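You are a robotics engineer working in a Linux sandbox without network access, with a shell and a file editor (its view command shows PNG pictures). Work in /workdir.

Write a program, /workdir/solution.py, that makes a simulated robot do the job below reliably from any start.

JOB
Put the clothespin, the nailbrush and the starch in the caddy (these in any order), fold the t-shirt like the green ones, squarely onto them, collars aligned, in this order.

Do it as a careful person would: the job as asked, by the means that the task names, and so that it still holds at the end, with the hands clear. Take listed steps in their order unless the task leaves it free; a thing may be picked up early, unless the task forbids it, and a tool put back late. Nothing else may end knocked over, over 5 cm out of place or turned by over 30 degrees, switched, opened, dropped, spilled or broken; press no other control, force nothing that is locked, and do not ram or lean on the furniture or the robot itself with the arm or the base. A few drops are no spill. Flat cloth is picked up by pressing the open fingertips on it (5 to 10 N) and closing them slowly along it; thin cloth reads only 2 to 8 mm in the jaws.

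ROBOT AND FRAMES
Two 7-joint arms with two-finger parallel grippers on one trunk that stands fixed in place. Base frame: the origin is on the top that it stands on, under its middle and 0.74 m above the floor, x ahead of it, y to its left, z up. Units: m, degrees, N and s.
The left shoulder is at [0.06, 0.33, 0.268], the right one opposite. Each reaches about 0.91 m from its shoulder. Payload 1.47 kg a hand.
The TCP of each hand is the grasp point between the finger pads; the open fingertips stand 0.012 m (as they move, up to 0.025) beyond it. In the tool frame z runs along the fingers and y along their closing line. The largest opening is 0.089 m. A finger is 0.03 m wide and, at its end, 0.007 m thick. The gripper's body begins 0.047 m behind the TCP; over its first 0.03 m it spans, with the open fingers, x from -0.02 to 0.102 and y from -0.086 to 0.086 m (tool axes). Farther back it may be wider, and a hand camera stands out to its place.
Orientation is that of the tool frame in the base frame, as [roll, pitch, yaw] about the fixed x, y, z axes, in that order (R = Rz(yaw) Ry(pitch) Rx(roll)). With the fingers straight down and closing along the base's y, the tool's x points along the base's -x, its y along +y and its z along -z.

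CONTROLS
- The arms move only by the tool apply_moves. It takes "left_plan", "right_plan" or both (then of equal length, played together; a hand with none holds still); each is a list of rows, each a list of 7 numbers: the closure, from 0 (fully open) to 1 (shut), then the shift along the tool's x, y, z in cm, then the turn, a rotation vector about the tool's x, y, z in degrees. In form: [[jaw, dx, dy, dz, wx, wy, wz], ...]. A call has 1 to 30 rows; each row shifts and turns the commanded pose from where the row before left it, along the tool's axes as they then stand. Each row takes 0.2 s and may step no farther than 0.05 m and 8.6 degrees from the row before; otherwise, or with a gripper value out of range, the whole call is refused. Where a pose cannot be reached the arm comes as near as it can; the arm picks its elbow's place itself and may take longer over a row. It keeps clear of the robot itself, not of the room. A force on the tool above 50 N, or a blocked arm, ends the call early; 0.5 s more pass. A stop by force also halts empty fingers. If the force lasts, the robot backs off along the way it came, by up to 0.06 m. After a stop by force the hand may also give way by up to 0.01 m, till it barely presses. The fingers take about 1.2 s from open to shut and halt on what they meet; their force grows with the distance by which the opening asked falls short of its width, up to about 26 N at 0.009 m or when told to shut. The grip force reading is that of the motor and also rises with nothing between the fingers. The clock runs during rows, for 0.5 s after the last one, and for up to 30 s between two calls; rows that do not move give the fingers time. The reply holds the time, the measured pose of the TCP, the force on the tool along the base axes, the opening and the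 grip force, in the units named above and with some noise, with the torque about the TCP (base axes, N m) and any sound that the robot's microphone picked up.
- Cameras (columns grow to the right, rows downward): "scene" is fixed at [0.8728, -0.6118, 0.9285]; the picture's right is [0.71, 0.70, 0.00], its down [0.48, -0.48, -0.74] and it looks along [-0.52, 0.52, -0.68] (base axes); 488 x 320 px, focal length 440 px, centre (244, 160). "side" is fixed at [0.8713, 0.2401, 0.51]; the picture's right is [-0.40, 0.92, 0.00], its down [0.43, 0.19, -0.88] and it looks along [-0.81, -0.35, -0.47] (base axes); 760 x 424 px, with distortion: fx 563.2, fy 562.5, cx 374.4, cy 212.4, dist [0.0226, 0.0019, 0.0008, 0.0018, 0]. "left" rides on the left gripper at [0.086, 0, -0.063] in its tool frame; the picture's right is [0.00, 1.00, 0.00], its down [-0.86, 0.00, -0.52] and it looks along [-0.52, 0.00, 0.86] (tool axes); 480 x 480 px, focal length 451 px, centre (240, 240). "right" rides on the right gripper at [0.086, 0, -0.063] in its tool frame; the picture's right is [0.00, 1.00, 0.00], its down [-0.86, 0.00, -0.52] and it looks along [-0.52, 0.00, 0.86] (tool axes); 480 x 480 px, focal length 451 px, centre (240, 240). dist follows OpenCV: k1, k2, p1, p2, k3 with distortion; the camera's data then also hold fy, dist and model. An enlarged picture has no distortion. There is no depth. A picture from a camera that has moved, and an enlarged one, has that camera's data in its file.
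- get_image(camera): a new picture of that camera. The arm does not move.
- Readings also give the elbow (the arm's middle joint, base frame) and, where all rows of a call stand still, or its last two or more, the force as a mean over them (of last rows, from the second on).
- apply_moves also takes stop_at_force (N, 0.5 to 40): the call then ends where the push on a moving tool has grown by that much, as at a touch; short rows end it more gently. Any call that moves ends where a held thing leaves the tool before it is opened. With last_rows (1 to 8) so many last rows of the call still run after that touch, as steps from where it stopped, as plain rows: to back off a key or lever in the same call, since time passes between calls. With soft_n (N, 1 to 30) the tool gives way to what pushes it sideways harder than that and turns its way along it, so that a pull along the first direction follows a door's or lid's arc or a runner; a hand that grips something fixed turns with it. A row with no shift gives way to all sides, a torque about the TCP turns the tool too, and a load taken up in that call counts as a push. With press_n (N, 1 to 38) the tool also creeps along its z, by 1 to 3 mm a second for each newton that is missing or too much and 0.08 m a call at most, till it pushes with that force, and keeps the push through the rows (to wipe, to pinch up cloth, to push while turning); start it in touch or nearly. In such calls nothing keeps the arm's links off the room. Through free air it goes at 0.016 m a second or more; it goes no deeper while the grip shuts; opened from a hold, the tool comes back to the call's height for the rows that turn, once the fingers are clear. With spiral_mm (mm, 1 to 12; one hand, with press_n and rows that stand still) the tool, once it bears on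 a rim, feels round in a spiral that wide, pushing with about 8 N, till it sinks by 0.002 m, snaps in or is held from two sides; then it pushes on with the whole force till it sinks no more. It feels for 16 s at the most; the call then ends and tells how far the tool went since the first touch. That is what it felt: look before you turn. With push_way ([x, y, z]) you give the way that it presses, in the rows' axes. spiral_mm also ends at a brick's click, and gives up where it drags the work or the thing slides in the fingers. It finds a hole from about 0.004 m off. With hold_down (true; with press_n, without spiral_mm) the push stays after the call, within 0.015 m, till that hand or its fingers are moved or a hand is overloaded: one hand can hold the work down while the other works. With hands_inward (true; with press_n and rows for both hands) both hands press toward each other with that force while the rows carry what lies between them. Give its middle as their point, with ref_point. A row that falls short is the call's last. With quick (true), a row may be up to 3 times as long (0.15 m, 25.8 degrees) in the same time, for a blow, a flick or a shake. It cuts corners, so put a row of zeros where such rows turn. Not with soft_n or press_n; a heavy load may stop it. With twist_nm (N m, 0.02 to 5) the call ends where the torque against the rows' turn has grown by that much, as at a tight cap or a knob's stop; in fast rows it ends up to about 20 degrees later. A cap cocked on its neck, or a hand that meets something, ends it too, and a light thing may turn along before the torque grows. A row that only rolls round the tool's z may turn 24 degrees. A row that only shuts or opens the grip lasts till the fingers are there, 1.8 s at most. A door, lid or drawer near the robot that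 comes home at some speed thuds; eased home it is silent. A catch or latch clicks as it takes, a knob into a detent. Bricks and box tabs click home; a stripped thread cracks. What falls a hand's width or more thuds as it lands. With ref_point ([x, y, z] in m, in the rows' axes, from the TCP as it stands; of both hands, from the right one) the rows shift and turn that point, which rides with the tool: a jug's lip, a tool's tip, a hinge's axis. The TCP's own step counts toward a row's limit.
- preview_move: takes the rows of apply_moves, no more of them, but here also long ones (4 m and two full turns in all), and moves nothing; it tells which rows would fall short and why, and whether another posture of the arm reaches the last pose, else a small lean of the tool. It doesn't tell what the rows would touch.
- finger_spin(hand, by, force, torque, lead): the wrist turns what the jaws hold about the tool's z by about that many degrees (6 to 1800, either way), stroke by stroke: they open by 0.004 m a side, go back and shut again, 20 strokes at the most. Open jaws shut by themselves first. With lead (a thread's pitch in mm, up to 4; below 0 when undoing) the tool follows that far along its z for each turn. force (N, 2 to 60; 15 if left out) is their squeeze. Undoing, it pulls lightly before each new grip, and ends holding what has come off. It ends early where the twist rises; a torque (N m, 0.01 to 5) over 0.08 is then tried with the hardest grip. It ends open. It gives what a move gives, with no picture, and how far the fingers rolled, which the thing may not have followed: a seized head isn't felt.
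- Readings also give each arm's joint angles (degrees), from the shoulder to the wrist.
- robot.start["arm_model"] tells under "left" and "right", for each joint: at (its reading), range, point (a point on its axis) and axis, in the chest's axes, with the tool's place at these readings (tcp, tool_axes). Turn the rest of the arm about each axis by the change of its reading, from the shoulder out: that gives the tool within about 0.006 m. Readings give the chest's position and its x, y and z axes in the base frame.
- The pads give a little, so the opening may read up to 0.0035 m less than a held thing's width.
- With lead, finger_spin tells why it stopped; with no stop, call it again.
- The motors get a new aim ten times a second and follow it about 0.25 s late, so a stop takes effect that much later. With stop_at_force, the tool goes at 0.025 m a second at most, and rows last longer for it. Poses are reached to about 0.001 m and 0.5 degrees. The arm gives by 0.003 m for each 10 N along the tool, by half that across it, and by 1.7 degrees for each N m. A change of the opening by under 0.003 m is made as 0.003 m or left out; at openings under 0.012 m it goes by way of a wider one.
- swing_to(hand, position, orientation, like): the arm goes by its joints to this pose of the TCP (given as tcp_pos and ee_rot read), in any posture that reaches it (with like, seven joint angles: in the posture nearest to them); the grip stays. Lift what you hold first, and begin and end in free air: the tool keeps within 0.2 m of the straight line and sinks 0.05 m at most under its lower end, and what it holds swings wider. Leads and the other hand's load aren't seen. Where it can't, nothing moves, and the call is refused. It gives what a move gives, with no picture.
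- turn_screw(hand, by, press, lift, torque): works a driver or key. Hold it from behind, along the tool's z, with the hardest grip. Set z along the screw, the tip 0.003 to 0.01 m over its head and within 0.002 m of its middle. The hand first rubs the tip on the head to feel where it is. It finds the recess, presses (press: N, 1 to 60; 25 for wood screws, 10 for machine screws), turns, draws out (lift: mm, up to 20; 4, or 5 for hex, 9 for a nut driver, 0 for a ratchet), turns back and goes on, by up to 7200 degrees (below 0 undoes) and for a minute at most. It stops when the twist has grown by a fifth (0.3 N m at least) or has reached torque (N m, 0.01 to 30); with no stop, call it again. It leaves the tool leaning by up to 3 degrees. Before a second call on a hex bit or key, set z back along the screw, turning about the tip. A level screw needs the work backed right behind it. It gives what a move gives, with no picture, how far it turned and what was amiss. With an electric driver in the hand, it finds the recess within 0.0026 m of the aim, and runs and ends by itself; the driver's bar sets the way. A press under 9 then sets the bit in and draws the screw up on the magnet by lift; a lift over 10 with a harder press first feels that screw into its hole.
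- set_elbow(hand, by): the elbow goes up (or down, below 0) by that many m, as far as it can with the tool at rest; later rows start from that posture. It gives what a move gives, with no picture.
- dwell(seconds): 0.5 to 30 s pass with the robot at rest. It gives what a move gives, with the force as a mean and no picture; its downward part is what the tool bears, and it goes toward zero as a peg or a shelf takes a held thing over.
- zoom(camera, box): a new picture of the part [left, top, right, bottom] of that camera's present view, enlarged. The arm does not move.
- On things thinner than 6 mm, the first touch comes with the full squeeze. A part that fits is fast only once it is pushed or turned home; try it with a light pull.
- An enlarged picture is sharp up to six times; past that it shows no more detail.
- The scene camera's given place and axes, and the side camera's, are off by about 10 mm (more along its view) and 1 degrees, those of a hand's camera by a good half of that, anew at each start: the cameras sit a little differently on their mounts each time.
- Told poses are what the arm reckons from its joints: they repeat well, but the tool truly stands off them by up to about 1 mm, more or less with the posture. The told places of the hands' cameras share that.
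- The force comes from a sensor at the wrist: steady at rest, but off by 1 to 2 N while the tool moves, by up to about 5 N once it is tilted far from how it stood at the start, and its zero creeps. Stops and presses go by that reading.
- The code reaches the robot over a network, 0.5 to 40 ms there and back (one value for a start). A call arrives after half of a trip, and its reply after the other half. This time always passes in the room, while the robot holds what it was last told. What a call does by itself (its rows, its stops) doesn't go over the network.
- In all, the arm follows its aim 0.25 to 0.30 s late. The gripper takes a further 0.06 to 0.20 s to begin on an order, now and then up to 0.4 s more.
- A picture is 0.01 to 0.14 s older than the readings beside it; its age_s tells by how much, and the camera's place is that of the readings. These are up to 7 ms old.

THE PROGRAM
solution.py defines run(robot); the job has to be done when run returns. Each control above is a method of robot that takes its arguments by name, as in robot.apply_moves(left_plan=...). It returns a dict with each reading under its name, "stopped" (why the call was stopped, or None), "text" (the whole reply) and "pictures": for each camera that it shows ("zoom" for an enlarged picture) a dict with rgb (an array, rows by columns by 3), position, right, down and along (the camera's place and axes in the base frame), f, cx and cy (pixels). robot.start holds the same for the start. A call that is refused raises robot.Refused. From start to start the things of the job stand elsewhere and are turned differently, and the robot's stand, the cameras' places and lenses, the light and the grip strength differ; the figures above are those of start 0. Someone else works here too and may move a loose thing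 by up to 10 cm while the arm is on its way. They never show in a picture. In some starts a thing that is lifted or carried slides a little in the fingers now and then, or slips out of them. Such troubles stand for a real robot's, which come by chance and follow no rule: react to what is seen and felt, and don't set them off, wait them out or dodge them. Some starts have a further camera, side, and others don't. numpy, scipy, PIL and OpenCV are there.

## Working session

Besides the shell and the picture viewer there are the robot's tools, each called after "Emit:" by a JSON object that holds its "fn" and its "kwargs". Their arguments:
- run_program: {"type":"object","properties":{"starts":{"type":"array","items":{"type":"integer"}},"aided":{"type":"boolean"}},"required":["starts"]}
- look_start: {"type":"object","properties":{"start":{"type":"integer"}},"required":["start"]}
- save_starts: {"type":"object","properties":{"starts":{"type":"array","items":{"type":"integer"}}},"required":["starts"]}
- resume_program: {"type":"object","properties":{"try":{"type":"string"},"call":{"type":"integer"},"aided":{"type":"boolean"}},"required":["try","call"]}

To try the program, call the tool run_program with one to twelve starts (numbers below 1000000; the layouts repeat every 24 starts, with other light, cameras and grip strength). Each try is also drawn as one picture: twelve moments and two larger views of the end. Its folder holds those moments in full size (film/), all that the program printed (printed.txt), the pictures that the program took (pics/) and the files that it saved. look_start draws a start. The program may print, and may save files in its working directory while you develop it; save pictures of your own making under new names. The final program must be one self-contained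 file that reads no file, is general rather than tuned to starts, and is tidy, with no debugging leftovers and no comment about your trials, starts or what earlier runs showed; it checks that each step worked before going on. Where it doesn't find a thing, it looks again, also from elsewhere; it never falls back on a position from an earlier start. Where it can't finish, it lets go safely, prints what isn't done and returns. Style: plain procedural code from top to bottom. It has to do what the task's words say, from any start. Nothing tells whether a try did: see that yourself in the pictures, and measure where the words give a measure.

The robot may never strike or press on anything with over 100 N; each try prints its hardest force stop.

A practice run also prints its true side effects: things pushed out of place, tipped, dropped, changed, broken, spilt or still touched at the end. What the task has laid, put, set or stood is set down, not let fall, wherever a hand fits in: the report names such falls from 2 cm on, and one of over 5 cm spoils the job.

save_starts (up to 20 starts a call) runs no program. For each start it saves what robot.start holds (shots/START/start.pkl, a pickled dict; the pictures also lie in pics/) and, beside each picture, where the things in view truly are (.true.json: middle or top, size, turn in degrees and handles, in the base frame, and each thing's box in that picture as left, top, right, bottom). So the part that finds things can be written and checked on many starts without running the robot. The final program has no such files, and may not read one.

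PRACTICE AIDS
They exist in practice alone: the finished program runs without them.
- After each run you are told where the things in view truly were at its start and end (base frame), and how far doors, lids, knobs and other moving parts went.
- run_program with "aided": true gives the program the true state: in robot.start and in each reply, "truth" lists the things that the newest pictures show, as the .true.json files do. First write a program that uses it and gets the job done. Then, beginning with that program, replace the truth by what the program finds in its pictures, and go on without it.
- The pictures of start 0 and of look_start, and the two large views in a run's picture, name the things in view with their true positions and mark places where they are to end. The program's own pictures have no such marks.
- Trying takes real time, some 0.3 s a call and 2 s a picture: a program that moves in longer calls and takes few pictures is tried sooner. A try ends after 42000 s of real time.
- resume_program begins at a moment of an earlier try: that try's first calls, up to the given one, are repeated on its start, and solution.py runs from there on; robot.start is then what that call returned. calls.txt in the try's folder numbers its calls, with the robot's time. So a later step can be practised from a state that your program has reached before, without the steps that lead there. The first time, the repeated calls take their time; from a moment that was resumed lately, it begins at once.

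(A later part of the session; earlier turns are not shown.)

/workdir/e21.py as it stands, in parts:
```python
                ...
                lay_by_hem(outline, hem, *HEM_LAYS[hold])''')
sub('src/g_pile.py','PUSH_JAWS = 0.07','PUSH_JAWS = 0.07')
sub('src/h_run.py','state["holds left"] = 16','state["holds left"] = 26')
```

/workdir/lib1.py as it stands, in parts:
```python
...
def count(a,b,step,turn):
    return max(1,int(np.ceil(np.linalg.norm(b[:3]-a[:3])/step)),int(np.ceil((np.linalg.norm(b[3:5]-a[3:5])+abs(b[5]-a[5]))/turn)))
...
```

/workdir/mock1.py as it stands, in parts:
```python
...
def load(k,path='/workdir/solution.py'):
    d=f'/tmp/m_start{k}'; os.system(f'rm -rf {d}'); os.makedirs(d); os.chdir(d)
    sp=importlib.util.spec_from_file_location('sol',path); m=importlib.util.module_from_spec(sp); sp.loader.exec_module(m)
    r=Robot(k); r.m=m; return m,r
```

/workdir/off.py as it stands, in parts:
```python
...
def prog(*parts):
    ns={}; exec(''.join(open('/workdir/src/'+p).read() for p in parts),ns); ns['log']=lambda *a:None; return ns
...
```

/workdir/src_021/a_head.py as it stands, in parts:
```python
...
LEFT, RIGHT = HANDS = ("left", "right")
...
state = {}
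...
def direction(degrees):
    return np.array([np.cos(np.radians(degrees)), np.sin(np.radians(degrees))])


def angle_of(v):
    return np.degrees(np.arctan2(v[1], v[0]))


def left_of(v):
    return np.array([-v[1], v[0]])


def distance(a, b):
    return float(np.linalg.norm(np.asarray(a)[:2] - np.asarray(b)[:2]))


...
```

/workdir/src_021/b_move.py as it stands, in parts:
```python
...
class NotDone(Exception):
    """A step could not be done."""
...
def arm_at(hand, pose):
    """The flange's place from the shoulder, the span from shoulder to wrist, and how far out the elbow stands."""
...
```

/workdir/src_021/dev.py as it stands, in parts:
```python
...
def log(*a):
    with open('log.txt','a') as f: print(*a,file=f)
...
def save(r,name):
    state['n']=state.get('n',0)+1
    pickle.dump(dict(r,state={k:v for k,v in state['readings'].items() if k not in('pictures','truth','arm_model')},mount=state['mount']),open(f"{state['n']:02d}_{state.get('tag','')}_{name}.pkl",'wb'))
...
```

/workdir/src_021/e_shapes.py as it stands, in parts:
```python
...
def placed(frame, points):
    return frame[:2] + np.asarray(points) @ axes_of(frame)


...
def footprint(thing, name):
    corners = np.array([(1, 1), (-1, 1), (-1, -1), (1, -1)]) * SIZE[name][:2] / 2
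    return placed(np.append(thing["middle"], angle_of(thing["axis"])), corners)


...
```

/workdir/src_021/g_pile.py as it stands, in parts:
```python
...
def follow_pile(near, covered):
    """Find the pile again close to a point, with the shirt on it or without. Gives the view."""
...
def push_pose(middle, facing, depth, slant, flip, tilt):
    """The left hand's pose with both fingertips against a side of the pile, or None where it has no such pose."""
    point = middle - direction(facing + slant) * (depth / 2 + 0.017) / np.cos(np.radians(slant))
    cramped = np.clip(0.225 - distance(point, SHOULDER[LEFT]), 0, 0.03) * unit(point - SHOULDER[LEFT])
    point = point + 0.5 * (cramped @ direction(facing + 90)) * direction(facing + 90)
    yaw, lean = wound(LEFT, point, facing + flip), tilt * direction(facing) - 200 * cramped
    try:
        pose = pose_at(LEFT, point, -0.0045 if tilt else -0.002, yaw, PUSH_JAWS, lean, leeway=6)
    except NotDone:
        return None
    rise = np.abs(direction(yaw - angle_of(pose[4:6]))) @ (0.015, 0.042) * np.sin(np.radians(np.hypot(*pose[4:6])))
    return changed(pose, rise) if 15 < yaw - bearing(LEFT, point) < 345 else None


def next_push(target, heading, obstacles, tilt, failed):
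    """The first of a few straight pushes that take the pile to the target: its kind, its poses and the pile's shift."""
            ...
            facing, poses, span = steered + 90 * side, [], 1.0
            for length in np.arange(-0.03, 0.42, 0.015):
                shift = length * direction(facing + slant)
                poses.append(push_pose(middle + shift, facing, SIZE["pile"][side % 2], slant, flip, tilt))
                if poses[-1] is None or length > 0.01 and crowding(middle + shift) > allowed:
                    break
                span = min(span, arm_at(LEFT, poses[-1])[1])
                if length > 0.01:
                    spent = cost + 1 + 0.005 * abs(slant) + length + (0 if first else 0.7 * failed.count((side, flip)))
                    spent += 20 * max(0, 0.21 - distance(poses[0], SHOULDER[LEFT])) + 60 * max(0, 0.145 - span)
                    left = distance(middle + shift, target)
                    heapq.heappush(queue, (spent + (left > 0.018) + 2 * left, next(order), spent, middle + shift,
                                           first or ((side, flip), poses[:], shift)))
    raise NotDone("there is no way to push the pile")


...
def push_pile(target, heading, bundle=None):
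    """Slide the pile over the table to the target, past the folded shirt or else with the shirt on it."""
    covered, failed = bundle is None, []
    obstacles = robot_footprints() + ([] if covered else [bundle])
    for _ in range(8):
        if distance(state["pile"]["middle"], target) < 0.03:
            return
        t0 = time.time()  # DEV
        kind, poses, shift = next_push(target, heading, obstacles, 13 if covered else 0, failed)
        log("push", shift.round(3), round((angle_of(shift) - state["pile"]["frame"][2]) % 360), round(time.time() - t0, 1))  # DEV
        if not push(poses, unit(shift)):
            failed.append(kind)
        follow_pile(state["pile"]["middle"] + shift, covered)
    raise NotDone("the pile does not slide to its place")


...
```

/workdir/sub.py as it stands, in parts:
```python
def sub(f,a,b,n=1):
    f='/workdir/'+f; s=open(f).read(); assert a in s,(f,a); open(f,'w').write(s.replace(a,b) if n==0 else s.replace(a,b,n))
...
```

```bash
cd /workdir && python3 - <<'E'
import pickle,numpy as np
PL=pickle.load(open('places.pkl','rb'))
for n in sorted(PL): print(n,np.round(PL[n]['table'],2).tolist())
E
cat off.py; sed -n 213,300p runs/021_start820/log.txt | cut -c1-210
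```

```text
0 [[0.47999998927116394, 0.8399999737739563], [0.07999999821186066, 0.8399999737739563], [-0.029999999329447746, 0.7599999904632568], [-0.10000000149011612, 0.2199999988079071], [-0.07000000029802322, -0.41999998688697815], [0.03999999910593033, -0.44999998807907104], [0.3499999940395355, -0.44999998807907104], [0.47999998927116394, -0.44999998807907104], [0.49000000953674316, 0.4300000071525574]]
1 [[0.49000000953674316, 0.8399999737739563], [0.07999999821186066, 0.8399999737739563], [-0.029999999329447746, 0.75], [-0.07000000029802322, 0.20999999344348907], [-0.09000000357627869, -0.44999998807907104], [0.05000000074505806, -0.44999998807907104], [0.49000000953674316, -0.44999998807907104], [0.5, -0.4399999976158142], [0.5, 0.18000000715255737]]
2 [[0.5400000214576721, -0.4000000059604645], [0.5400000214576721, -0.38999998569488525], [0.5299999713897705, 0.8199999928474426], [0.10999999940395355, 0.8199999928474426], [0.03999999910593033, 0.6499999761581421], [-0.10000000149011612, -0.25999999046325684], [0.07999999821186066, -0.4000000059604645], [0.28999999165534973, -0.4000000059604645]]
3 [[0.47999998927116394, 0.550000011920929], [-0.029999999329447746, 0.550000011920929], [-0.11999999731779099, 0.20000000298023224], [-0.10999999940395355, -0.5799999833106995], [0.05000000074505806, -0.7400000095367432], [0.49000000953674316, -0.7400000095367432], [0.49000000953674316, -0.25]]
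4 [[0.5299999713897705, -0.4000000059604645], [0.5400000214576721, -0.38999998569488525], [0.5299999713897705, 0.8199999928474426], [0.10000000149011612, 0.8199999928474426], [0.03999999910593033, 0.6200000047683716], [0.0, 0.4300000071525574], [-0.10000000149011612, -0.25999999046325684], [0.07999999821186066, -0.4000000059604645]]
5 [[0.5299999713897705, 0.8799999952316284], [0.009999999776482582, 0.8799999952316284], [-0.14000000059604645, 0.18000000715255737], [-0.029999999329447746, -0.30000001192092896], [0.07000000029802322, -0.4000000059604645], [0.07999999821186066, -0.4099999964237213], [0.5400000214576721, -0.4000000059604645], [0.5400000214576721, 0.3799999952316284]]
6 [[0.550000011920929, 0.8799999952316284], [0.07000000029802322, 0.8799999952316284], [-0.029999999329447746, 0.7300000190734863], [-0.10000000149011612, 0.2199999988079071], [-0.019999999552965164, -0.27000001072883606], [0.07000000029802322, -0.38999998569488525], [0.09000000357627869, -0.4000000059604645], [0.5400000214576721, -0.4000000059604645]]
7 [[0.5299999713897705, -0.3799999952316284], [0.5400000214576721, -0.07000000029802322], [0.5400000214576721, 0.3700000047683716], [0.5299999713897705, 0.8799999952316284], [0.019999999552965164, 0.8799999952316284], [-0.029999999329447746, 0.6700000166893005], [-0.14000000059604645, 0.1899999976158142], [-0.029999999329447746, -0.25], [0.019999999552965164, -0.38999998569488525]]
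9 [[0.5299999713897705, 0.6899999976158142], [-0.029999999329447746, 0.699999988079071], [-0.17000000178813934, 0.15000000596046448], [-0.10999999940395355, -0.5699999928474426], [-0.10000000149011612, -0.5899999737739563], [0.5299999713897705, -0.5799999833106995], [0.5400000214576721, 0.3799999952316284]]
10 [[0.5299999713897705, 0.8199999928474426], [0.09000000357627869, 0.8199999928474426], [0.03999999910593033, 0.6200000047683716], [-0.10000000149011612, -0.25999999046325684], [0.05999999865889549, -0.38999998569488525], [0.18000000715255737, -0.4000000059604645], [0.5299999713897705, -0.4000000059604645], [0.5299999713897705, 0.25999999046325684]]
11 [[0.5299999713897705, -0.4000000059604645], [0.5400000214576721, -0.30000001192092896], [0.5299999713897705, 0.8799999952316284], [0.019999999552965164, 0.8799999952316284], [-0.12999999523162842, 0.1899999976158142], [-0.029999999329447746, -0.30000001192092896], [0.07000000029802322, -0.4000000059604645]]
12 [[0.5400000214576721, 0.7799999713897705], [0.07999999821186066, 0.7799999713897705], [-0.029999999329447746, 0.6899999976158142], [-0.10000000149011612, 0.20000000298023224], [-0.03999999910593033, -0.38999998569488525], [-0.009999999776482582, -0.5], [0.5299999713897705, -0.5], [0.550000011920929, -0.05999999865889549], [0.550000011920929, 0.36000001430511475]]
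14 [[0.5299999713897705, -0.4000000059604645], [0.5400000214576721, 0.8199999928474426], [0.05000000074505806, 0.8199999928474426], [-0.10999999940395355, -0.25999999046325684], [0.05999999865889549, -0.4000000059604645], [0.18000000715255737, -0.4099999964237213]]
15 [[0.5400000214576721, 0.8399999737739563], [0.03999999910593033, 0.8399999737739563], [-0.029999999329447746, 0.7099999785423279], [-0.12999999523162842, 0.18000000715255737], [-0.029999999329447746, -0.38999998569488525], [0.03999999910593033, -0.4399999976158142], [0.5899999737739563, -0.4300000071525574], [0.5899999737739563, -0.3499999940395355], [0.5899999737739563, 0.7099999785423279]]
16 [[0.47999998927116394, -0.46000000834465027], [0.49000000953674316, -0.44999998807907104], [0.49000000953674316, 0.8399999737739563], [0.05000000074505806, 0.8399999737739563], [-0.029999999329447746, 0.699999988079071], [-0.11999999731779099, 0.20000000298023224], [-0.09000000357627869, -0.4399999976158142], [0.03999999910593033, -0.46000000834465027]]
17 [[0.5299999713897705, -0.4000000059604645], [0.5299999713897705, -0.38999998569488525], [0.5400000214576721, -0.10000000149011612], [0.5299999713897705, 0.8199999928474426], [0.11999999731779099, 0.8199999928474426], [0.03999999910593033, 0.6700000166893005], [-0.10999999940395355, -0.25], [0.07000000029802322, -0.4000000059604645]]
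19 [[0.33000001311302185, -0.5], [0.6299999952316284, -0.20000000298023224], [0.6399999856948853, -0.029999999329447746], [0.019999999552965164, 0.6000000238418579], [-0.029999999329447746, 0.6399999856948853], [-0.03999999910593033, 0.6200000047683716], [-0.029999999329447746, -0.28999999165534973], [0.03999999910593033, -0.4699999988079071], [0.05000000074505806, -0.49000000953674316]]
20 [[0.6000000238418579, 0.8199999928474426], [0.11999999731779099, 0.8199999928474426], [0.03999999910593033, 0.6800000071525574], [-0.10000000149011612, -0.25], [0.05999999865889549, -0.4399999976158142], [0.5799999833106995, -0.4399999976158142]]
21 [[0.5899999737739563, 0.8199999928474426], [0.10000000149011612, 0.8199999928474426], [0.03999999910593033, 0.6600000262260437], [-0.10000000149011612, -0.25], [0.05000000074505806, -0.4399999976158142], [0.5699999928474426, -0.4399999976158142], [0.5899999737739563, -0.05999999865889549], [0.5899999737739563, 0.4399999976158142]]
22 [[0.5299999713897705, -0.4399999976158142], [0.5400000214576721, -0.15000000596046448], [0.5299999713897705, 0.4699999988079071], [0.5199999809265137, 0.8199999928474426], [0.07000000029802322, 0.8199999928474426], [-0.10000000149011612, -0.25999999046325684], [0.05000000074505806, -0.4399999976158142]]
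23 [[0.5400000214576721, 0.800000011920929], [0.10999999940395355, 0.800000011920929], [0.03999999910593033, 0.6499999761581421], [-0.10999999940395355, -0.25], [0.05999999865889549, -0.49000000953674316], [0.5199999809265137, -0.5], [0.5400000214576721, -0.49000000953674316], [0.5400000214576721, 0.18000000715255737]]
# offline access to the program's functions
import pickle,glob,sys,numpy as np,cv2
def prog(*parts):
    ns={}; exec(''.join(open('/workdir/src/'+p).read() for p in parts),ns); ns['log']=lambda *a:None; return ns
def viewof(ns,f):
    r=pickle.load(open(f,'rb')); k,p=list(r['pictures'].items())[0]; h=k if k in('left','right') else 'left' if f.endswith('left.pkl') else 'right'
    ns['state']['mount']=r.get('mount') or {x:np.zeros(6) for x in('left','right')}
    d=f.rsplit('/',1)[0]
    if ns.get('dir')!=d: ns['dir']=d; ns['state']['greys']={x:np.zeros((0,3)) for x in('left','right')}
    v=dict(p,hand=h); v['masks']=ns['colour_masks'](h,v['rgb']); v['truth']={t['name']:t for t in r.get('truth') or []}; return v
lay [0.288 0.026 3.153] 0.221 [ 0.455  0.297 -5.289]
  [lay] rows 15 t 354.6 real 120 l [0.266, 0.386, 0.269] [265, -12, -11] F[0.0, -0.4, 0.0] o0.0032 g27.8 e-0.07 r [0.252, 0.245, 0.269] [265, 1, 12] F[-0.2, 0.6, -0.3] o0.0052 g28.0 e0.16 
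  [lay] rows 14 t 358.8 real 134 l [0.459, 0.367, 0.057] [265, -29, -5] F[0.1, 0.1, 1.0] o0.0032 g27.6 e0.22 r [0.447, 0.229, 0.058] [265, -24, 20] F[-1.2, 0.0, 1.4] o0.0052 g27.9 e0.31 
  [lay] rows 4 t 361.7 real 52 l [0.473, 0.37, 0.167] [265, -29, -6] F[0.1, 0.5, 0.2] o0.0264 g0.0 e0.20 r [0.459, 0.22, 0.166] [265, -24, 20] F[-0.3, -0.4, -0.3] o0.0264 g0.1 e0.29 
  swung right [-19. -10.   0. 110.   0.  80. -79.] [-1.8, -22.5, -15.6, 135.4, -6.3, 66.6, -73.9] 364.9  [ 0.001  0.001 -0.     0.2   -0.124  0.186]
  [lay] rows 1 t 366.9 real 12 r [0.4, -0.451, 0.22] [240, 0, 0] F[-0.3, -0.1, 0.0] o0.0888 g0.1 e-0.01 
  swung left [ 36. -10.   0. 110.   0.  80. 111.] [13.0, -31.1, 16.3, 120.2, -22.0, 96.4, 101.1] 368.8  [-0.     0.    -0.     0.146 -0.076  0.02 ]
  [lay] rows 1 t 370.1 real 7 l [0.355, 0.279, 0.38] [255, 8, 30] F[0.3, 0.1, 0.3] o0.0888 g0.0 e-0.05 
result [[-0.005, 0.009], [0.015, 0.007]] fill 0.854 sun [0.096 0.007] out [0.011, 0.002]
fault None
push [0.022 0.118] 265 3.3
  swung left [ 40. -10.   0. 110.   0.  80. -61.] [61.4, -21.4, -22.1, 146.8, -21.9, 61.5, -47.7] 376.7  [-0.001  0.001 -0.    -0.16   0.229 -0.043]
  [home] rows 1 t 378.0 real 23 l [0.337, 0.169, 0.129] [80, 2, 13] F[0.2, 0.3, 0.4] o0.0696 g0.0 e0.05 
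  [home] rows 2 t 379.1 real 2 l [0.337, 0.169, 0.049] [79, 3, 13] F[0.2, 0.4, 0.6] o0.0696 g0.0 e0.08 
  [home] rows 2 t 381.7 real 6 l [0.337, 0.169, -0.002] [79, 2, 13] F[0.1, -0.1, 0.3] o0.0696 g0.1 e0.11 
  [home] rows 10 t 384.2 real 38 l [0.363, 0.317, -0.001] [80, 2, 13] F[0.4, -0.5, -0.1] o0.0696 g0.2 e0.10 
  [home] rows 1 t 385.0 real 12 l [0.359, 0.292, 0.003] [80, 2, 13] F[0.4, 0.1, 0.4] o0.0696 g0.2 e0.10 
  [home] rows 2 t 386.8 real 4 l [0.36, 0.291, 0.14] [80, 2, 13] F[0.2, 0.2, 0.4] o0.0696 g0.2 e0.00 
  swung left [ -35.  -10.    0.  110.    0.   80. -139.] [-3.8, -4.4, -31.0, 93.8, 19.4, 112.5, -134.2] 388.9  [ 0.     0.     0.001 -0.058  0.256  0.039]
  [home] rows 1 t 390.2 real 8 l [0.391, 0.451, 0.379] [76, -8, -30] F[0.6, 0.3, 0.4] o0.0888 g0.0 e0.08 
pile now [0.379 0.418] 170.8 aim [0.385 0.424] None
push [-0.217  0.104] 344 2.3
  swung left [ -1. -10.   0. 110.   0.  80. -11.] [0.1, 13.4, -1.2, 109.2, -2.3, 70.1, -10.5] 395.7  [-0.    -0.    -0.     0.174  0.073 -0.154]
  [home] rows 1 t 397.0 real 18 l [0.524, 0.349, 0.129] [169, -13, 3] F[0.4, 0.0, 0.3] o0.0696 g0.1 e0.18 
  [home] rows 2 t 397.9 real 2 l [0.525, 0.349, 0.049] [170, -13, 2] F[0.3, 0.2, 0.8] o0.0696 g0.0 e0.22 
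  [home] rows 2 t 400.5 real 6 l [0.523, 0.349, -0.001] [170, -13, 2] F[0.0, 0.1, 0.8] o0.0696 g0.0 e0.24 
  [home] rows 18 t 404.7 real 69 l [0.281, 0.467, -0.002] [169, -12, 3] F[1.0, -0.2, 0.9] o0.07 g0.3 e0.08 
  [home] rows 1 t 405.4 real 8 l [0.303, 0.455, 0.001] [169, -13, 3] F[0.1, 0.3, 0.6] o0.0696 g0.0 e0.10 
  [home] rows 2 t 406.4 real 3 l [0.303, 0.456, 0.14] [169, -12, 3] F[0.3, 0.1, 0.7] o0.0696 g0.0 e-0.02 
  swung left [-64. -10.   0. 110.   0.  80. -82.] [-60.5, -35.9, -1.8, 117.7, -5.1, 111.0, -81.0] 408.3  [ 0.    -0.    -0.     0.288  0.187  0.012]
  [home] rows 5 t 409.8 real 8 l [0.136, 0.531, 0.381] [161, 29, -10] F[0.1, 0.1, 0.7] o0.0888 g0.1 e-0.05 
pile now [0.156 0.506] 175.9 aim [0.163 0.522] None
push [0.045 0.003] 188 0.4
  swung left [-58. -10.   0. 110.   0.  80. 111.] [-25.4, -40.4, -32.0, 163.3, -43.5, 97.4, 137.9] 415.3  [ 0.    -0.    -0.001 -0.192 -0.121  0.159]
  [home] rows 3 t 416.5 real 16 l [-0.001, 0.506, 0.134] [349, -24, -8] F[0.7, 0.4, 0.7] o0.0696 g0.0 e-0.16 
  [home] rows 5 t 417.3 real 2 l [-0.002, 0.507, 0.132] [350, -23, -8] F[0.5, 0.4, 0.6] o0.0696 g0.1 e-0.16 stopped in row 2 (left hand): the arm was blocked; the commanded pose is now the measured one
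  [home] rows 5 t 418.2 real 2 l [-0.003, 0.507, 0.131] [349, -24, -8] F[0.3, 0.4, 0.6] o0.0696 g0.0 e-0.16 stopped in row 1 (left hand): the arm was blocked (forearm on something outside); the commanded pose i
  [home] rows 1 t 419.1 real 2 l [-0.008, 0.507, 0.132] [349, -24, -8] F[0.3, 0.0, 0.7] o0.0696 g0.0 e-0.15 stopped in row 1 (left hand): the arm was blocked (forearm on something outside); the commanded pose i
  swung left [-27. -10.   0. 110.   0.  80. 145.] [-42.9, -23.5, 13.0, 111.7, -15.5, 114.8, 136.3] 421.7  [-0.     0.    -0.    -0.001  0.074 -0.192]
  [home] rows 1 t 423.8 real 11 l [0.23, 0.505, 0.38] [352, -31, 5] F[0.2, 0.5, 0.6] o0.0888 g0.2 e0.02 
pile now [0.154 0.509] 177.5 aim [0.201 0.51 ] None
push [0.045 0.004] 187 0.2
  swung left [-59. -10.   0. 110.   0.  80. -70.] [-8.4, -50.4, -47.5, 161.5, -49.6, 108.5, -33.5] 428.1  [ 0.    -0.     0.    -0.127 -0.013  0.173]
  [home] rows 3 t 429.9 real 15 l [-0.005, 0.51, 0.141] [169, -37, -8] F[0.1, 0.3, 0.8] o0.0696 g0.0 e-0.17 stopped in row 3 (left hand): the arm was blocked (forearm on something outside); the commanded pose i
  swung left [-65. -10.   0. 110.   0.  80. -92.] [-49.2, -33.4, -9.8, 115.7, 0.1, 110.5, -83.7] 431.7  [ 0.    -0.     0.     0.193 -0.14   0.224]
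  [home] rows 4 t 433.0 real 7 l [0.173, 0.526, 0.381] [153, 28, -14] F[-0.1, -0.1, 0.8] o0.0888 g0.1 e-0.07 
pile now [0.158 0.511] 179.0 aim [0.199 0.513] None
push [ 0.03  -0.001] 179 0.3
  swung left [-64. -10.   0. 110.   0.  80. 107.] [-29.3, -40.6, -33.6, 160.6, -44.5, 93.3, 134.3] 438.4  [ 0.     0.     0.    -0.039  0.056 -0.019]
  [home] rows 2 t 439.5 real 15 l [0.003, 0.529, 0.134] [351, -24, -8] F[-0.3, 0.3, 1.4] o0.0696 g0.0 e-0.14 
  [home] rows 5 t 440.7 real 2 l [0.0, 0.529, 0.106] [351, -13, -8] F[0.3, 0.1, 0.6] o0.0696 g0.0 e-0.15 stopped in row 4 (left hand): the arm was blocked; the commanded pose is now the measured one
  [home] rows 4 t 442.4 real 3 l [-0.001, 0.528, 0.103] [351, -13, -8] F[0.2, 0.3, 1.1] o0.0696 g0.1 e-0.13 stopped in row 1 (left hand): the arm was blocked; the commanded pose is now the measured one
  [home] rows 1 t 443.2 real 2 l [-0.025, 0.528, 0.107] [351, -13, -8] F[0.1, 0.3, 0.7] o0.0696 g0.0 e-0.13 
  [home] rows 2 t 444.9 real 4 l [-0.027, 0.528, 0.139] [350, -43, -8] F[0.2, 0.5, 1.0] o0.0696 g0.1 e-0.08 
  swung left [-29. -10.   0. 110.   0.  80. 146.] [-38.7, -24.5, 8.5, 112.8, -16.5, 116.0, 138.8] 446.7  [-0.001 -0.001 -0.    -0.055 -0.188  0.138]
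  [home] rows 1 t 448.8 real 8 l [0.217, 0.508, 0.38] [355, -31, 3] F[0.3, 0.5, 1.2] o0.0888 g0.1 e0.01 
pile now [0.153 0.507] 176.4 aim [0.188 0.51 ] None
push [0.045 0.003] 188 0.5
  swung left [-59. -10.   0. 110.   0.  80. -69.] [-8.1, -50.6, -47.8, 161.7, -49.6, 108.8, -33.0] 453.2  [-0.     0.    -0.     0.028 -0.265 -0.009]
  [home] rows 3 t 455.1 real 14 l [-0.005, 0.509, 0.141] [169, -37, -7] F[0.3, 0.4, 1.1] o0.0696 g0.1 e-0.17 stopped in row 3 (left hand): the arm was blocked (forearm on something outside); the commanded pose 
  swung left [-64. -10.   0. 110.   0.  80. -92.] [-49.0, -33.6, -9.9, 115.7, 0.2, 111.0, -84.0] 456.8  [-0.    -0.     0.001 -0.037 -0.106 -0.141]
  [home] rows 4 t 458.2 real 7 l [0.173, 0.524, 0.38] [153, 28, -14] F[0.4, 0.1, 0.8] o0.0888 g0.1 e-0.07 
pile now [0.156 0.507] 176.1 aim [0.198 0.511] None
push [-0.029  0.005] 353 0.3
  swung left [-24. -10.   0. 110.   0.  80. -34.] [12.0, -26.0, -34.5, 146.9, -22.3, 68.5, -18.0] 460.7  [ 0.001 -0.     0.     0.052  0.114  0.067]
  [home] rows 1 t 462.1 real 10 l [0.308, 0.478, 0.129] [169, -13, 2] F[0.5, 0.1, 0.9] o0.0696 g0.0 e-0.02 
  [home] rows 2 t 463.0 real 2 l [0.309, 0.479, 0.05] [169, -13, 2] F[0.1, 0.4, 0.9] o0.0696 g0.0 e0.05 
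  [home] rows 2 t 465.6 real 5 l [0.308, 0.478, -0.002] [169, -13, 2] F[0.6, 0.3, 1.1] o0.0696 g0.1 e0.11 
  [home] rows 4 t 466.9 real 14 l [0.251, 0.489, -0.001] [169, -13, 2] F[1.1, 0.4, 0.4] o0.0696 g0.4 e0.05 
  [home] rows 1 t 467.7 real 7 l [0.275, 0.484, 0.003] [169, -13, 2] F[0.5, 0.1, 1.2] o0.0696 g0.0 e0.07 
  [home] rows 2 t 468.7 real 2 l [0.275, 0.484, 0.14] [169, -12, 2] F[0.0, 0.1, 1.0] o0.0696 g0.0 e-0.06 
  swung left [-70. -10.   0. 110.   0.  80. -80.] [-66.2, -44.9, -1.5, 123.1, -7.2, 109.7, -79.1] 470.9  [-0.001 -0.    -0.    -0.02   0.026  0.178]
  [home] rows 5 t 472.5 real 9 l [0.099, 0.517, 0.381] [170, 31, -5] F[0.5, 0.4, 0.8] o0.0888 g0.0 e-0.05 
pile now [0.125 0.518] 174.5 aim [0.126 0.512] None
push [ 0.06  -0.004] 182 0.2
  swung left [-64. -10.   0. 110.   0.  80. 106.] [-25.0, -45.4, -38.3, 164.6, -54.2, 99.4, 138.2] 477.9  [-0.     0.     0.     0.158  0.01   0.026]
  [home] rows 3 t 479.9 real 17 l [-0.031, 0.531, 0.134] [349, -31, -4] F[0.4, 0.7, 0.9] o0.0696 g0.0 e-0.15 stopped in row 3 (left hand): the arm was blocked (forearm on something outside); the commanded pose 
  swung left [-30. -10.   0. 110.   0.  80. 145.] [-38.3, -23.9, 7.0, 112.4, -16.7, 116.0, 139.3] 482.6  [-0.001  0.    -0.     0.108 -0.004 -0.058]
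  [home] rows 1 t 484.6 real 9 l [0.214, 0.513, 0.381] [356, -31, 2] F[0.3, 0.7, 1.1] o0.0888 g0.1 e0.01 
pile now [0.122 0.521] 176.4 aim [0.185 0.515] None
NOTDONE the pile does not slide to its place
Traceback (most recent call last):
  File "solution.py", line 1499, in attempt
    return step(*arguments)
  File "solution.py", line 1480, in stack_shirt
    push_pile(*state["pile home"])
    ~~~~~~~~~^^^^^^^^^^^^^^^^^^^^^
  File "solution.py", line 1332, in push_pile
```

```bash
cd /workdir && cat > tpfit.py <<'E'
import glob,re,numpy as np
rows=[]
for f in sorted(glob.glob('runs/01[68]_*/log.txt')+glob.glob('runs/021_*/log.txt')):
    cur=None;pu=None;cov=0;blocked=0
    for l in open(f):
        nums=lambda s:[float(x) for x in re.findall(r'-?\d+\.?\d*(?:e[-+]\d+)?',s)]
        if l.startswith('pile ['): n=nums(l); cur=(np.array(n[3:5]),n[2]); cov=0
        elif l.startswith('lay '): cov=1
        elif l.startswith('push'): n=nums(l); pu=(np.array(n[:2]),n[2]); blocked=0
        elif 'blocked' in l or 'stopped' in l: blocked=1
        elif l.startswith('pile now') and pu:
            n=nums(l); new=(np.array(n[:2]),n[2]); L=np.linalg.norm(pu[0]); w=pu[0]/L; d=new[0]-cur[0]-pu[0]
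            side=round(pu[1]/90)%4; sl=(pu[1]+45)%90-45
            if not blocked: rows.append((cov,side,sl,L,d@w,d@[-w[1],w[0]],(new[1]-cur[1]+180)%360-180))
            cur=new;pu=None
R=np.array(rows); np.set_printoptions(suppress=True,precision=3,linewidth=150); np.save('pushes.npy',R)
for cov in(0,1):
    S=R[R[:,0]==cov]; print(cov,len(S)); print(S[np.lexsort((S[:,2],S[:,1]))][:,1:])
E
python3 tpfit.py
```

```text
0 54
[[  1.    -17.      0.21   -0.001   0.011   1.711]
 [  1.    -15.      0.315  -0.     -0.001  -4.415]
 [  1.    -15.      0.255  -0.002   0.009   2.074]
 [  1.     -8.      0.045   0.002  -0.008  -3.658]
 [  1.     -7.      0.03    0.001  -0.001  -1.1  ]
 [  1.     -6.      0.27    0.001   0.007   1.661]
 [  1.     -5.      0.345  -0.     -0.001  -0.903]
 [  1.     -5.      0.255  -0.001   0.007   2.01 ]
 [  1.     -4.      0.09    0.003   0.002   1.3  ]
 [  1.     -4.      0.09    0.002   0.003   1.5  ]
 [  1.     -2.      0.3     0.003   0.003   1.998]
 [  1.     -2.      0.315   0.003  -0.005  -1.885]
 [  1.     -2.      0.15    0.004   0.002   1.519]
 [  1.     -1.      0.15   -0.002  -0.005  -2.6  ]
 [  1.      0.      0.33    0.002   0.      0.933]
 [  1.      1.      0.15    0.003   0.001   1.726]
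 [  1.      4.      0.24   -0.002  -0.012  -4.001]
 [  1.      4.      0.24   -0.     -0.011  -4.45 ]
 [  1.      5.      0.18   -0.001  -0.009  -3.   ]
 [  1.      6.      0.195  -0.001  -0.012  -3.   ]
 [  1.      7.      0.165  -0.     -0.006  -1.9  ]
 [  1.      7.      0.225   0.     -0.003   1.7  ]
 [  1.      8.      0.225  -0.001  -0.011  -1.8  ]
 [  1.      8.      0.345   0.004  -0.009   0.8  ]
 [  1.      9.      0.33   -0.002  -0.014  -1.915]
 [  1.     11.      0.18    0.     -0.005   1.   ]
 [  1.     11.      0.345  -0.001  -0.011   1.7  ]
 [  1.     12.      0.285  -0.001  -0.011   0.6  ]
 [  1.     12.      0.225   0.     -0.007   2.569]
 [  1.     13.      0.135   0.003  -0.003   2.   ]
 [  1.     14.      0.135   0.002  -0.002   2.1  ]
 [  1.     19.      0.195   0.004   0.005   8.724]
 [  1.     19.      0.33   -0.003  -0.005   7.602]
 [  1.     19.      0.33    0.001  -0.005   8.314]
 [  2.    -17.      0.225   0.      0.012   6.105]
 [  2.    -17.      0.195   0.001   0.009   5.177]
 [  2.    -17.      0.195   0.      0.013   5.863]
 [  2.    -17.      0.196   0.001   0.014   6.688]
 [  2.    -11.      0.12    0.002   0.013  10.5  ]
 [  2.    -11.      0.195   0.      0.019   7.722]
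 [  2.    -11.      0.194   0.002   0.019   7.627]
 [  2.     -9.      0.15    0.005  -0.006   4.919]
 [  2.     -9.      0.045   0.003   0.002   2.309]
 [  2.     -9.      0.06    0.004  -0.004   1.716]
 [  2.     -2.      0.06    0.005   0.001   0.832]
 [  2.     -2.      0.105   0.005   0.002   0.201]
 [  2.     -2.      0.09    0.007   0.     -0.224]
 [  2.     -2.      0.075   0.005   0.001   0.179]
 [  2.     -1.      0.105   0.006   0.     -0.236]
 [  2.     11.      0.075  -0.     -0.016  -9.7  ]
 [  2.     15.      0.03    0.005  -0.005  -4.   ]
 [  3.    -18.      0.045  -0.001  -0.002  -4.2  ]
 [  3.    -10.      0.045  -0.002  -0.002  -3.9  ]
 [  3.     -5.      0.015  -0.003  -0.002  -4.1  ]]
1 61
[[  0.    -21.      0.165  -0.013   0.014   5.9  ]
 [  0.    -18.      0.09    0.001   0.011   1.2  ]
 [  0.    -18.      0.15   -0.002   0.018   1.6  ]
 [  0.    -16.      0.241  -0.002   0.017   5.1  ]
 [  0.    -15.      0.12    0.001   0.003  -0.2  ]
 [  0.    -15.      0.27   -0.005   0.021   6.1  ]
 [  0.    -14.      0.225  -0.005   0.018   7.1  ]
 [  0.    -13.      0.3    -0.005   0.017   8.5  ]
 [  0.    -12.      0.21   -0.004   0.003   0.4  ]
 [  0.    -11.      0.119   0.009  -0.005  -0.8  ]
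 [  0.    -11.      0.03   -0.005   0.006   3.1  ]
 [  0.     -9.      0.21    0.      0.001   0.6  ]
 [  0.     -9.      0.075  -0.001   0.012   1.7  ]
 [  0.     -8.      0.045   0.007   0.008   3.8  ]
 [  0.     -7.      0.029   0.003  -0.006  -1.6  ]
 [  0.     -7.      0.15   -0.003   0.01    4.   ]
 [  0.     -5.      0.075   0.004   0.011   5.1  ]
 [  0.     -4.      0.075  -0.004   0.009   4.2  ]
 [  0.      0.      0.045   0.005   0.005   0.2  ]
 [  0.      2.      0.06    0.005   0.002   1.9  ]
 [  0.      3.      0.06    0.008   0.004   2.4  ]
 [  0.      4.      0.075   0.003   0.004   8.9  ]
 [  2.     -6.      0.09   -0.001  -0.006  -3.7  ]
 [  2.     -6.      0.12    0.     -0.005  -3.8  ]
 [  2.      3.      0.06   -0.003  -0.007  -1.5  ]
 [  2.      5.      0.03    0.001  -0.001   0.7  ]
 [  3.    -19.      0.195  -0.008   0.003  -2.   ]
 [  3.    -15.      0.255  -0.007   0.003   1.   ]
 [  3.    -13.      0.315  -0.006   0.016   0.4  ]
 [  3.     -8.      0.075  -0.002  -0.007  -9.   ]
 [  3.     -8.      0.075  -0.004  -0.01   -6.   ]
 [  3.     -6.      0.255  -0.006  -0.001  -9.2  ]
 [  3.     -6.      0.269  -0.003   0.003  -1.1  ]
 [  3.     -6.      0.135  -0.009  -0.004  -5.3  ]
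 [  3.     -5.      0.15   -0.005  -0.002  -7.5  ]
 [  3.     -5.      0.15   -0.011   0.002  -6.6  ]
 [  3.     -5.      0.12   -0.007   0.005  -3.9  ]
 [  3.     -4.      0.3    -0.004   0.002  -7.3  ]
 [  3.     -4.      0.15   -0.003   0.001  -8.3  ]
 [  3.     -4.      0.075  -0.011  -0.002  -4.   ]
 [  3.     -4.      0.15   -0.01    0.001  -3.   ]
 [  3.     -1.      0.33   -0.003  -0.     -0.4  ]
 [  3.     -1.      0.315  -0.008   0.006  -3.6  ]
 [  3.     -1.      0.33   -0.005  -0.004   5.5  ]
 [  3.      0.      0.045  -0.01   -0.001  -0.3  ]
 [  3.      2.      0.045  -0.007   0.008   4.3  ]
 [  3.      4.      0.106   0.001  -0.006  -3.   ]
 [  3.      5.      0.24   -0.005   0.003   4.   ]
 [  3.      6.      0.24   -0.007   0.004   6.1  ]
 [  3.      7.      0.226  -0.016  -0.011  -6.6  ]
 [  3.      8.      0.225  -0.012  -0.012  -7.6  ]
 [  3.      9.      0.27   -0.006  -0.018  -7.8  ]
 [  3.      9.      0.27   -0.005  -0.014  -9.1  ]
 [  3.     10.      0.225  -0.013  -0.02    0.7  ]
 [  3.     10.      0.18   -0.004  -0.008  -5.6  ]
 [  3.     10.      0.225  -0.005  -0.009  -4.6  ]
 [  3.     11.      0.33   -0.011  -0.01   -1.8  ]
 [  3.     12.      0.27   -0.014  -0.012  -5.8  ]
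 [  3.     12.      0.015  -0.009  -0.003  -1.5  ]
 [  3.     12.      0.345  -0.017  -0.021  -5.8  ]
 [  3.     19.      0.3    -0.01   -0.007   1.5  ]]
```

```bash
cd /workdir && cat sub.py && python3 - <<'E'
from sub import *
sub('src/g_pile.py','''    point = middle - direction(facing + slant) * (depth / 2 + 0.017) / np.cos(np.radians(slant))
''','''    point = middle - direction(facing + slant) * (depth / 2 + 0.017) / np.cos(np.radians(slant))
    if tilt and point[0] < 0.1:  # tilted here, the forearm could meet a wall behind the robot
        return None
''')
sub('src/g_pile.py','0.005 * abs(slant)','0.015 * abs(slant)')
sub('src/g_pile.py','''    for _ in range(8):
        if distance(state["pile"]["middle"], target) < 0.03:
            return
        t0 = time.time()  # DEV
        kind, poses, shift = next_push(target, heading, obstacles, 13 if covered else 0, failed)
''','''    for pushes in itertools.count():
        if distance(state["pile"]["middle"], target) < min(0.025 + 0.003 * pushes, 0.042):
            return
        if pushes == 9:
            raise NotDone("the pile does not slide to its place")
        t0 = time.time()  # DEV
        kind, poses, shift = next_push(target, heading, obstacles, 13 if covered else 0, failed)
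''')
sub('src/g_pile.py','''        follow_pile(state["pile"]["middle"] + shift, covered)
    raise NotDone("the pile does not slide to its place")
''','''        follow_pile(state["pile"]["middle"] + shift, covered)
''')
E
cat > tpush2.py <<'E'
# noisy simulation of dock and home pushes
import time,sys
from off import *
ns=prog('a_head.py','b_move.py','c_see.py','e_shapes.py','g_pile.py'); ns['time']=time; globals().update(ns)
H={0:(.167,.512,185),1:(.32,.457,172),2:(.205,.625,162),3:(.297,.272,203),4:(.193,.526,171),5:(.2,.55,197),6:(.236,.632,180),7:(.357,.505,175),8:(.282,.616,200),9:(.296,.349,150),10:(.33,.55,196),11:(.323,.623,148),12:(.24,.53,178),13:(.291,.604,196),14:(.206,.587,168),15:(.42,.524,186),16:(.3,.6,211),17:(.228,.537,156),18:(.288,.494,162),20:(.381,.601,156),21:(.336,.432,197),22:(.266,.517,205),23:(.268,.507,183)}
PL=pickle.load(open('places.pkl','rb')); rng=np.random.default_rng(int(sys.argv[1]))
def setp(m,a): state['pile']=dict(middle=np.array(m),axis=direction(a),frame=np.append(m-0.109*direction(a),a))
out=[]; last={}
def push(poses,way): last.update(way=way,pose=poses[0],poses=poses); return True
def follow(near,covered):
    w=last['way']; a=state['pile']['frame'][2]; sl=(angle_of(w)-a+45)%90-45; L=distance(near,state['pile']['middle']); side=round((angle_of(w)-a)/90)%4
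    k=min(1,L/0.12); steer=(last['pose'][3]-a+45)%90-45
    m=near+w*((-0.005 if covered else 0.002)+rng.normal(0,0.004))+left_of(w)*k*(-0.0011*sl+rng.normal(0,0.005))
    rot=k*(0.6*steer+rng.normal(0,3)+(-0.35*sl if side%2==0 else -0.15*sl-2*covered))
    out.append(f"{side}/{sl:.0f}/{L:.2f}"+('!' if last['pose'][0]<.1 else '')+('s' if min(arm_at(LEFT,p)[1] for p in last['poses'])<.14 else '')); setp(m,a+rot)
ns.update(push=push,follow_pile=follow)
for n in map(int,sys.argv[2:]) if sys.argv[2:] else H:
    P=PL.get(n,PL[2]); state['table']=np.array(P['table'],float); w=P['frame']; h=np.array(H[n]); setp(h[:2],h[2]); out.clear(); t=time.time()
    bundle=footprint(dict(middle=placed(w,(0.31,0)),axis=direction(w[2])),'pile')
    tgt=np.array([0.385,w[1]+0.095+0.07+(footprint(state['pile'],'pile')-h[:2])[:,1].max()])
    for a in((tgt,np.clip(h[2],163,197),bundle),(h[:2],h[2])):
        try: ns['push_pile'](*a)
        except NotDone as e: out.append('FAIL '+str(e)[:12])
        out.append(f"[{distance(state['pile']['middle'],a[0]):.3f} {state['pile']['frame'][2]-a[1]:.0f}] ||")
    print(n,*out,f"{time.time()-t:.0f}s",flush=True)
E
(python3 tpush2.py 1 > /tmp/p1.txt &  python3 tpush2.py 2 > /tmp/p2.txt; wait); paste -d'\n' /tmp/p1.txt /tmp/p2.txt
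```

```text
def sub(f,a,b,n=1):
    f='/workdir/'+f; s=open(f).read(); assert a in s,(f,a); open(f,'w').write(s.replace(a,b) if n==0 else s.replace(a,b,n))
def between(f,a,b,new):
    f='/workdir/'+f; s=open(f).read(); i=s.index(a); j=s.index(b,i+1) if b else len(s); open(f,'w').write(s[:i]+new+s[j:])
0 2/-9/0.15! 1/6/0.26 [0.006 0] || 3/-2/0.25 0/-0/0.18 [0.020 -0] || 5s
0 2/-9/0.15! 1/9/0.24 [0.019 1] || 3/-3/0.26 0/-1/0.18 [0.020 -3] || 5s
1 2/-9/0.08 1/5/0.17 [0.006 -3] || 3/1/0.17 0/2/0.09 [0.020 -2] || 7s
1 2/-9/0.08 1/3/0.17 [0.001 -3] || 3/1/0.17 0/-0/0.09 [0.019 -1] || 7s
2 2/-1/0.19! 2/-0/0.02 1/15/0.24 [0.032 -5] || 3/2/0.19 0/-11/0.26 [0.008 2] || 10s
2 2/-1/0.19! 1/8/0.27 3/3/0.06 1/16/0.06 [0.022 -3] || 3/0/0.16 0/-11/0.27 [0.029 4] || 9s
3 1/-8/0.03 2/8/0.07 [0.008 0] || 0/-11/0.07 [0.019 -3] || 2s
3 1/-8/0.03 2/8/0.07 [0.008 3] || 0/-6/0.08 [0.027 0] || 2s
4 2/-2/0.19! 1/5/0.19 [0.017 -3] || 3/1/0.13 0/-13/0.23 [0.016 2] || 5s
4 2/-2/0.19! 1/7/0.19 [0.009 6] || 3/-8/0.14 0/-15/0.23 [0.017 3] || 6s
5 2/-9/0.06! 1/5/0.29 [0.023 -4] || 3/17/0.30 0/4/0.02 [0.020 -12] || 7s
5 2/-9/0.06! 1/6/0.30 2/12/0.03 [0.004 -0] || 3/-2/0.27 0/-6/0.11 [0.022 4] || 8s
6 2/-2/0.06! 1/13/0.36 [0.023 -8] || 3/4/0.33 0/-4/0.15 [0.012 -6] || 10s
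6 2/-2/0.06! 1/14/0.36 [0.017 -4] || 3/2/0.33 0/-3/0.15 [0.013 -7] || 10s
7 1/12/0.23 [0.010 -5] || 3/15/0.23 [0.017 -6] || 1s
7 1/12/0.23 [0.017 -3] || 3/8/0.23 [0.027 -5] || 1s
8 1/-2/0.33 [0.006 -0] || 3/1/0.33 [0.012 -11] || 1s
8 1/-2/0.33 [0.002 -2] || 3/3/0.33 [0.013 -6] || 1s
9 2/-11/0.12s [0.016 -11] || 0/-4/0.12 [0.010 4] || 1s
9 2/-11/0.12s [0.021 -5] || 0/-8/0.12 [0.018 5] || 1s
10 1/-2/0.26 [0.013 3] || 3/-5/0.25 [0.007 -6] || 1s
10 1/-2/0.26 [0.008 2] || 3/-4/0.25 [0.020 -8] || 1s
11 1/4/0.19 2/-3/0.20! [0.007 -9] || 3/-8/0.15 0/-15/0.21 [0.018 5] || 6s
11 1/4/0.19 2/-3/0.19 [0.011 -13] || 3/3/0.15 0/-14/0.21 [0.024 0] || 8s
12 2/-2/0.09! 1/18/0.25 [0.008 -9] || 3/4/0.24 0/4/0.17 [0.015 -9] || 6s
12 2/-2/0.09! 1/16/0.26 [0.026 -3] || 3/1/0.23 0/-6/0.13 [0.030 -0] || 5s
13 1/-2/0.31 [0.014 -1] || 3/-1/0.32 [0.010 -7] || 1s
13 1/-2/0.31 [0.019 -3] || 3/1/0.31 [0.008 -4] || 1s
14 2/-2/0.19! 1/13/0.24 [0.015 -5] || 3/3/0.18 0/-11/0.24 [0.024 -3] || 6s
14 2/-2/0.19! 1/14/0.26 [0.018 -1] || 3/-1/0.18 3/4/0.02 0/-11/0.24 [0.031 2] || 8s
15 1/-14/0.24 [0.013 -2] || 3/-7/0.24 [0.021 2] || 1s
15 1/-14/0.24 [0.009 -1] || 3/-8/0.24 [0.013 -0] || 1s
16 1/-15/0.31 [0.018 5] || 3/-3/0.32 [0.008 -9] || 1s
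16 1/-15/0.31 [0.017 14] || 3/-9/0.31 2/2/0.03s [0.003 -5] || 2s
17 2/4/0.21! 1/2/0.13 [0.001 -2] || 3/-7/0.07 0/-16/0.23 [0.023 5] || 6s
17 2/4/0.21! 1/4/0.13 [0.026 -7] || 3/-2/0.06 0/-14/0.21 [0.021 7] || 6s
18 2/-1/0.12 1/15/0.17 [0.013 -1] || 3/-2/0.14 0/-3/0.13 [0.012 -6] || 7s
18 2/-1/0.12 1/5/0.15 [0.019 1] || 3/-4/0.12 0/-9/0.13 [0.021 -2] || 6s
20 2/4/0.02 2/4/0.03 1/16/0.29 [0.031 -6] || 3/-3/0.26 0/-15/0.11 [0.023 7] || 19s
20 2/4/0.02 1/19/0.29 [0.027 -10] || 3/1/0.26 0/4/0.11 [0.019 -5] || 11s
21 1/-2/0.15 [0.015 0] || 3/-2/0.15 [0.019 -7] || 1s
21 1/-2/0.15 [0.007 -2] || 3/-0/0.15 [0.005 -3] || 1s
22 1/3/0.24 [0.009 2] || 3/4/0.24 [0.026 -7] || 1s
22 1/3/0.24 [0.013 7] || 3/5/0.24 [0.010 -2] || 1s
23 2/-9/0.06 1/11/0.24 [0.015 -4] || 3/2/0.23 0/-6/0.10 [0.014 -2] || 10s
23 2/-9/0.06 1/9/0.24 [0.012 -7] || 3/4/0.24 0/4/0.11 [0.009 -5] || 10s
```

```bash
cd /workdir && python3 - <<'E'
from sub import *
sub('src/g_pile.py','''                    heapq.heappush(queue, (spent + (left > 0.018) + 2 * left, next(order), spent, middle + shift,
                                           first or ((side, flip), poses[:], shift)))''','''                    heapq.heappush(queue, (spent + (1 + left if left > 0.018 else 5 * left), next(order), spent,
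                                           middle + shift, first or ((side, flip), poses[:], shift)))''')
E
(python3 tpush2.py 1 > /tmp/p1.txt &  python3 tpush2.py 2 > /tmp/p2.txt; wait); paste -d'\n' /tmp/p1.txt /tmp/p2.txt
```

```text
0 2/-9/0.19! 1/-5/0.24 [0.010 2] || 3/-4/0.26 0/-1/0.19 [0.010 1] || 13s
0 2/-9/0.19! 1/-1/0.24 [0.013 3] || 3/-5/0.26 0/-1/0.19 [0.019 -2] || 12s
1 2/-9/0.11 1/-2/0.17 [0.011 -2] || 3/-0/0.17 0/2/0.11 [0.023 -1] || 12s
1 2/-9/0.11 1/-5/0.17 [0.018 -1] || 3/-1/0.17 0/-1/0.12 [0.017 -0] || 12s
2 2/-1/0.27! 1/3/0.24 [0.003 -2] || 3/-1/0.24 0/2/0.29 [0.006 -2] || 16s
2 2/-1/0.27! 1/-5/0.26 [0.005 -3] || 3/-0/0.24 0/-1/0.27 [0.010 -0] || 15s
3 1/-8/0.03 2/8/0.07 [0.008 -0] || 0/-3/0.07 [0.018 -4] || 3s
3 1/-8/0.03 2/9/0.07 [0.009 3] || 0/-6/0.08 [0.020 -2] || 3s
4 2/-2/0.24! 1/0/0.19 [0.013 -1] || 3/-1/0.18 0/-3/0.24 [0.005 1] || 13s
4 2/-2/0.24! 1/-5/0.19 [0.025 4] || 3/-6/0.18 0/-9/0.26 [0.015 10] || 12s
5 2/-9/0.12! 1/-5/0.29 [0.008 -3] || 3/1/0.30 0/4/0.12 [0.008 -10] || 16s
5 2/-9/0.12! 1/-4/0.29 [0.004 -1] || 3/-1/0.28 0/4/0.11 [0.018 -3] || 18s
6 2/-2/0.15! 1/1/0.36 [0.006 -1] || 3/-1/0.36 0/4/0.17 [0.021 -5] || 26s
6 2/-2/0.15! 1/-0/0.36 [0.007 -2] || 3/-0/0.36 0/-4/0.17 [0.008 -0] || 25s
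7 1/12/0.23 [0.021 -7] || 3/11/0.22 [0.019 -10] || 1s
7 1/12/0.23 [0.010 -3] || 3/13/0.22 [0.017 -9] || 1s
8 1/-2/0.33 [0.004 2] || 3/0/0.33 [0.004 -4] || 1s
8 1/-2/0.33 [0.008 -2] || 3/5/0.33 [0.009 -6] || 1s
9 2/-11/0.12s [0.021 -14] || 0/-1/0.12 [0.009 -5] || 4s
9 2/-11/0.12s [0.015 -7] || 0/-8/0.12 [0.015 2] || 4s
10 1/-2/0.26 [0.007 2] || 3/-4/0.26 [0.012 2] || 1s
10 1/-2/0.26 [0.005 -2] || 3/-2/0.26 [0.007 -2] || 1s
11 2/4/0.15 1/18/0.22 [0.021 -21] || 3/11/0.23 0/3/0.18 [0.011 -6] || 22s
11 2/4/0.15 1/11/0.22 [0.023 -12] || 3/-5/0.20 0/-3/0.19 [0.009 -6] || 21s
12 2/-2/0.15! 1/-1/0.26 [0.011 -8] || 3/4/0.24 0/4/0.15 [0.023 -13] || 17s
12 2/-2/0.15! 1/-2/0.26 [0.010 -2] || 3/-0/0.26 0/4/0.15 [0.018 -9] || 15s
13 1/1/0.31 [0.007 0] || 3/0/0.31 [0.007 -4] || 1s
13 1/1/0.31 [0.007 1] || 3/-0/0.31 [0.004 -1] || 1s
14 2/-2/0.23! 1/6/0.24 [0.014 -7] || 3/4/0.24 0/5/0.24 [0.008 -7] || 17s
14 2/-2/0.23! 1/3/0.26 [0.008 -4] || 3/2/0.25 0/2/0.24 [0.014 -6] || 18s
15 1/-14/0.24 [0.017 -3] || 3/-6/0.24 [0.011 -6] || 1s
15 1/-14/0.24 [0.015 4] || 3/-13/0.24 2/0/0.03s [0.017 -2] || 1s
16 1/-15/0.31 [0.016 16] || 3/-15/0.31 [0.019 -6] || 1s
16 1/-15/0.31 [0.022 13] || 3/-11/0.32 [0.010 -4] || 1s
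17 2/4/0.21! 1/4/0.14 [0.013 -3] || 3/-6/0.11 0/-3/0.21 [0.012 -0] || 11s
17 2/4/0.21! 1/2/0.12 [0.011 -0] || 3/-8/0.11 0/-1/0.21 [0.016 -4] || 11s
18 2/-1/0.15 1/-1/0.15 [0.009 -3] || 3/0/0.13 0/-2/0.15 [0.022 -3] || 9s
18 2/-1/0.15 1/4/0.15 [0.014 -2] || 3/-1/0.13 0/4/0.15 [0.008 -1] || 9s
20 2/4/0.09 1/7/0.29 [0.008 -12] || 3/3/0.26 0/-7/0.13 [0.004 1] || 20s
20 2/4/0.09 1/5/0.29 [0.005 -1] || 3/-8/0.25 0/-11/0.13 [0.020 0] || 20s
21 1/-2/0.15 [0.008 -0] || 3/-2/0.15 [0.011 2] || 1s
21 1/-2/0.15 [0.018 1] || 3/-3/0.15 [0.021 -5] || 1s
22 1/3/0.26 [0.017 4] || 3/6/0.27 [0.007 -9] || 1s
22 1/3/0.26 [0.011 -2] || 3/11/0.25 0/-3/0.03 [0.016 -7] || 1s
23 2/-9/0.12 1/-7/0.24 [0.010 -0] || 3/-2/0.24 0/-3/0.12 [0.009 -4] || 15s
23 2/-9/0.12 1/-8/0.24 [0.015 5] || 0/-7/0.12 3/-4/0.26 [0.015 2] || 14s
```

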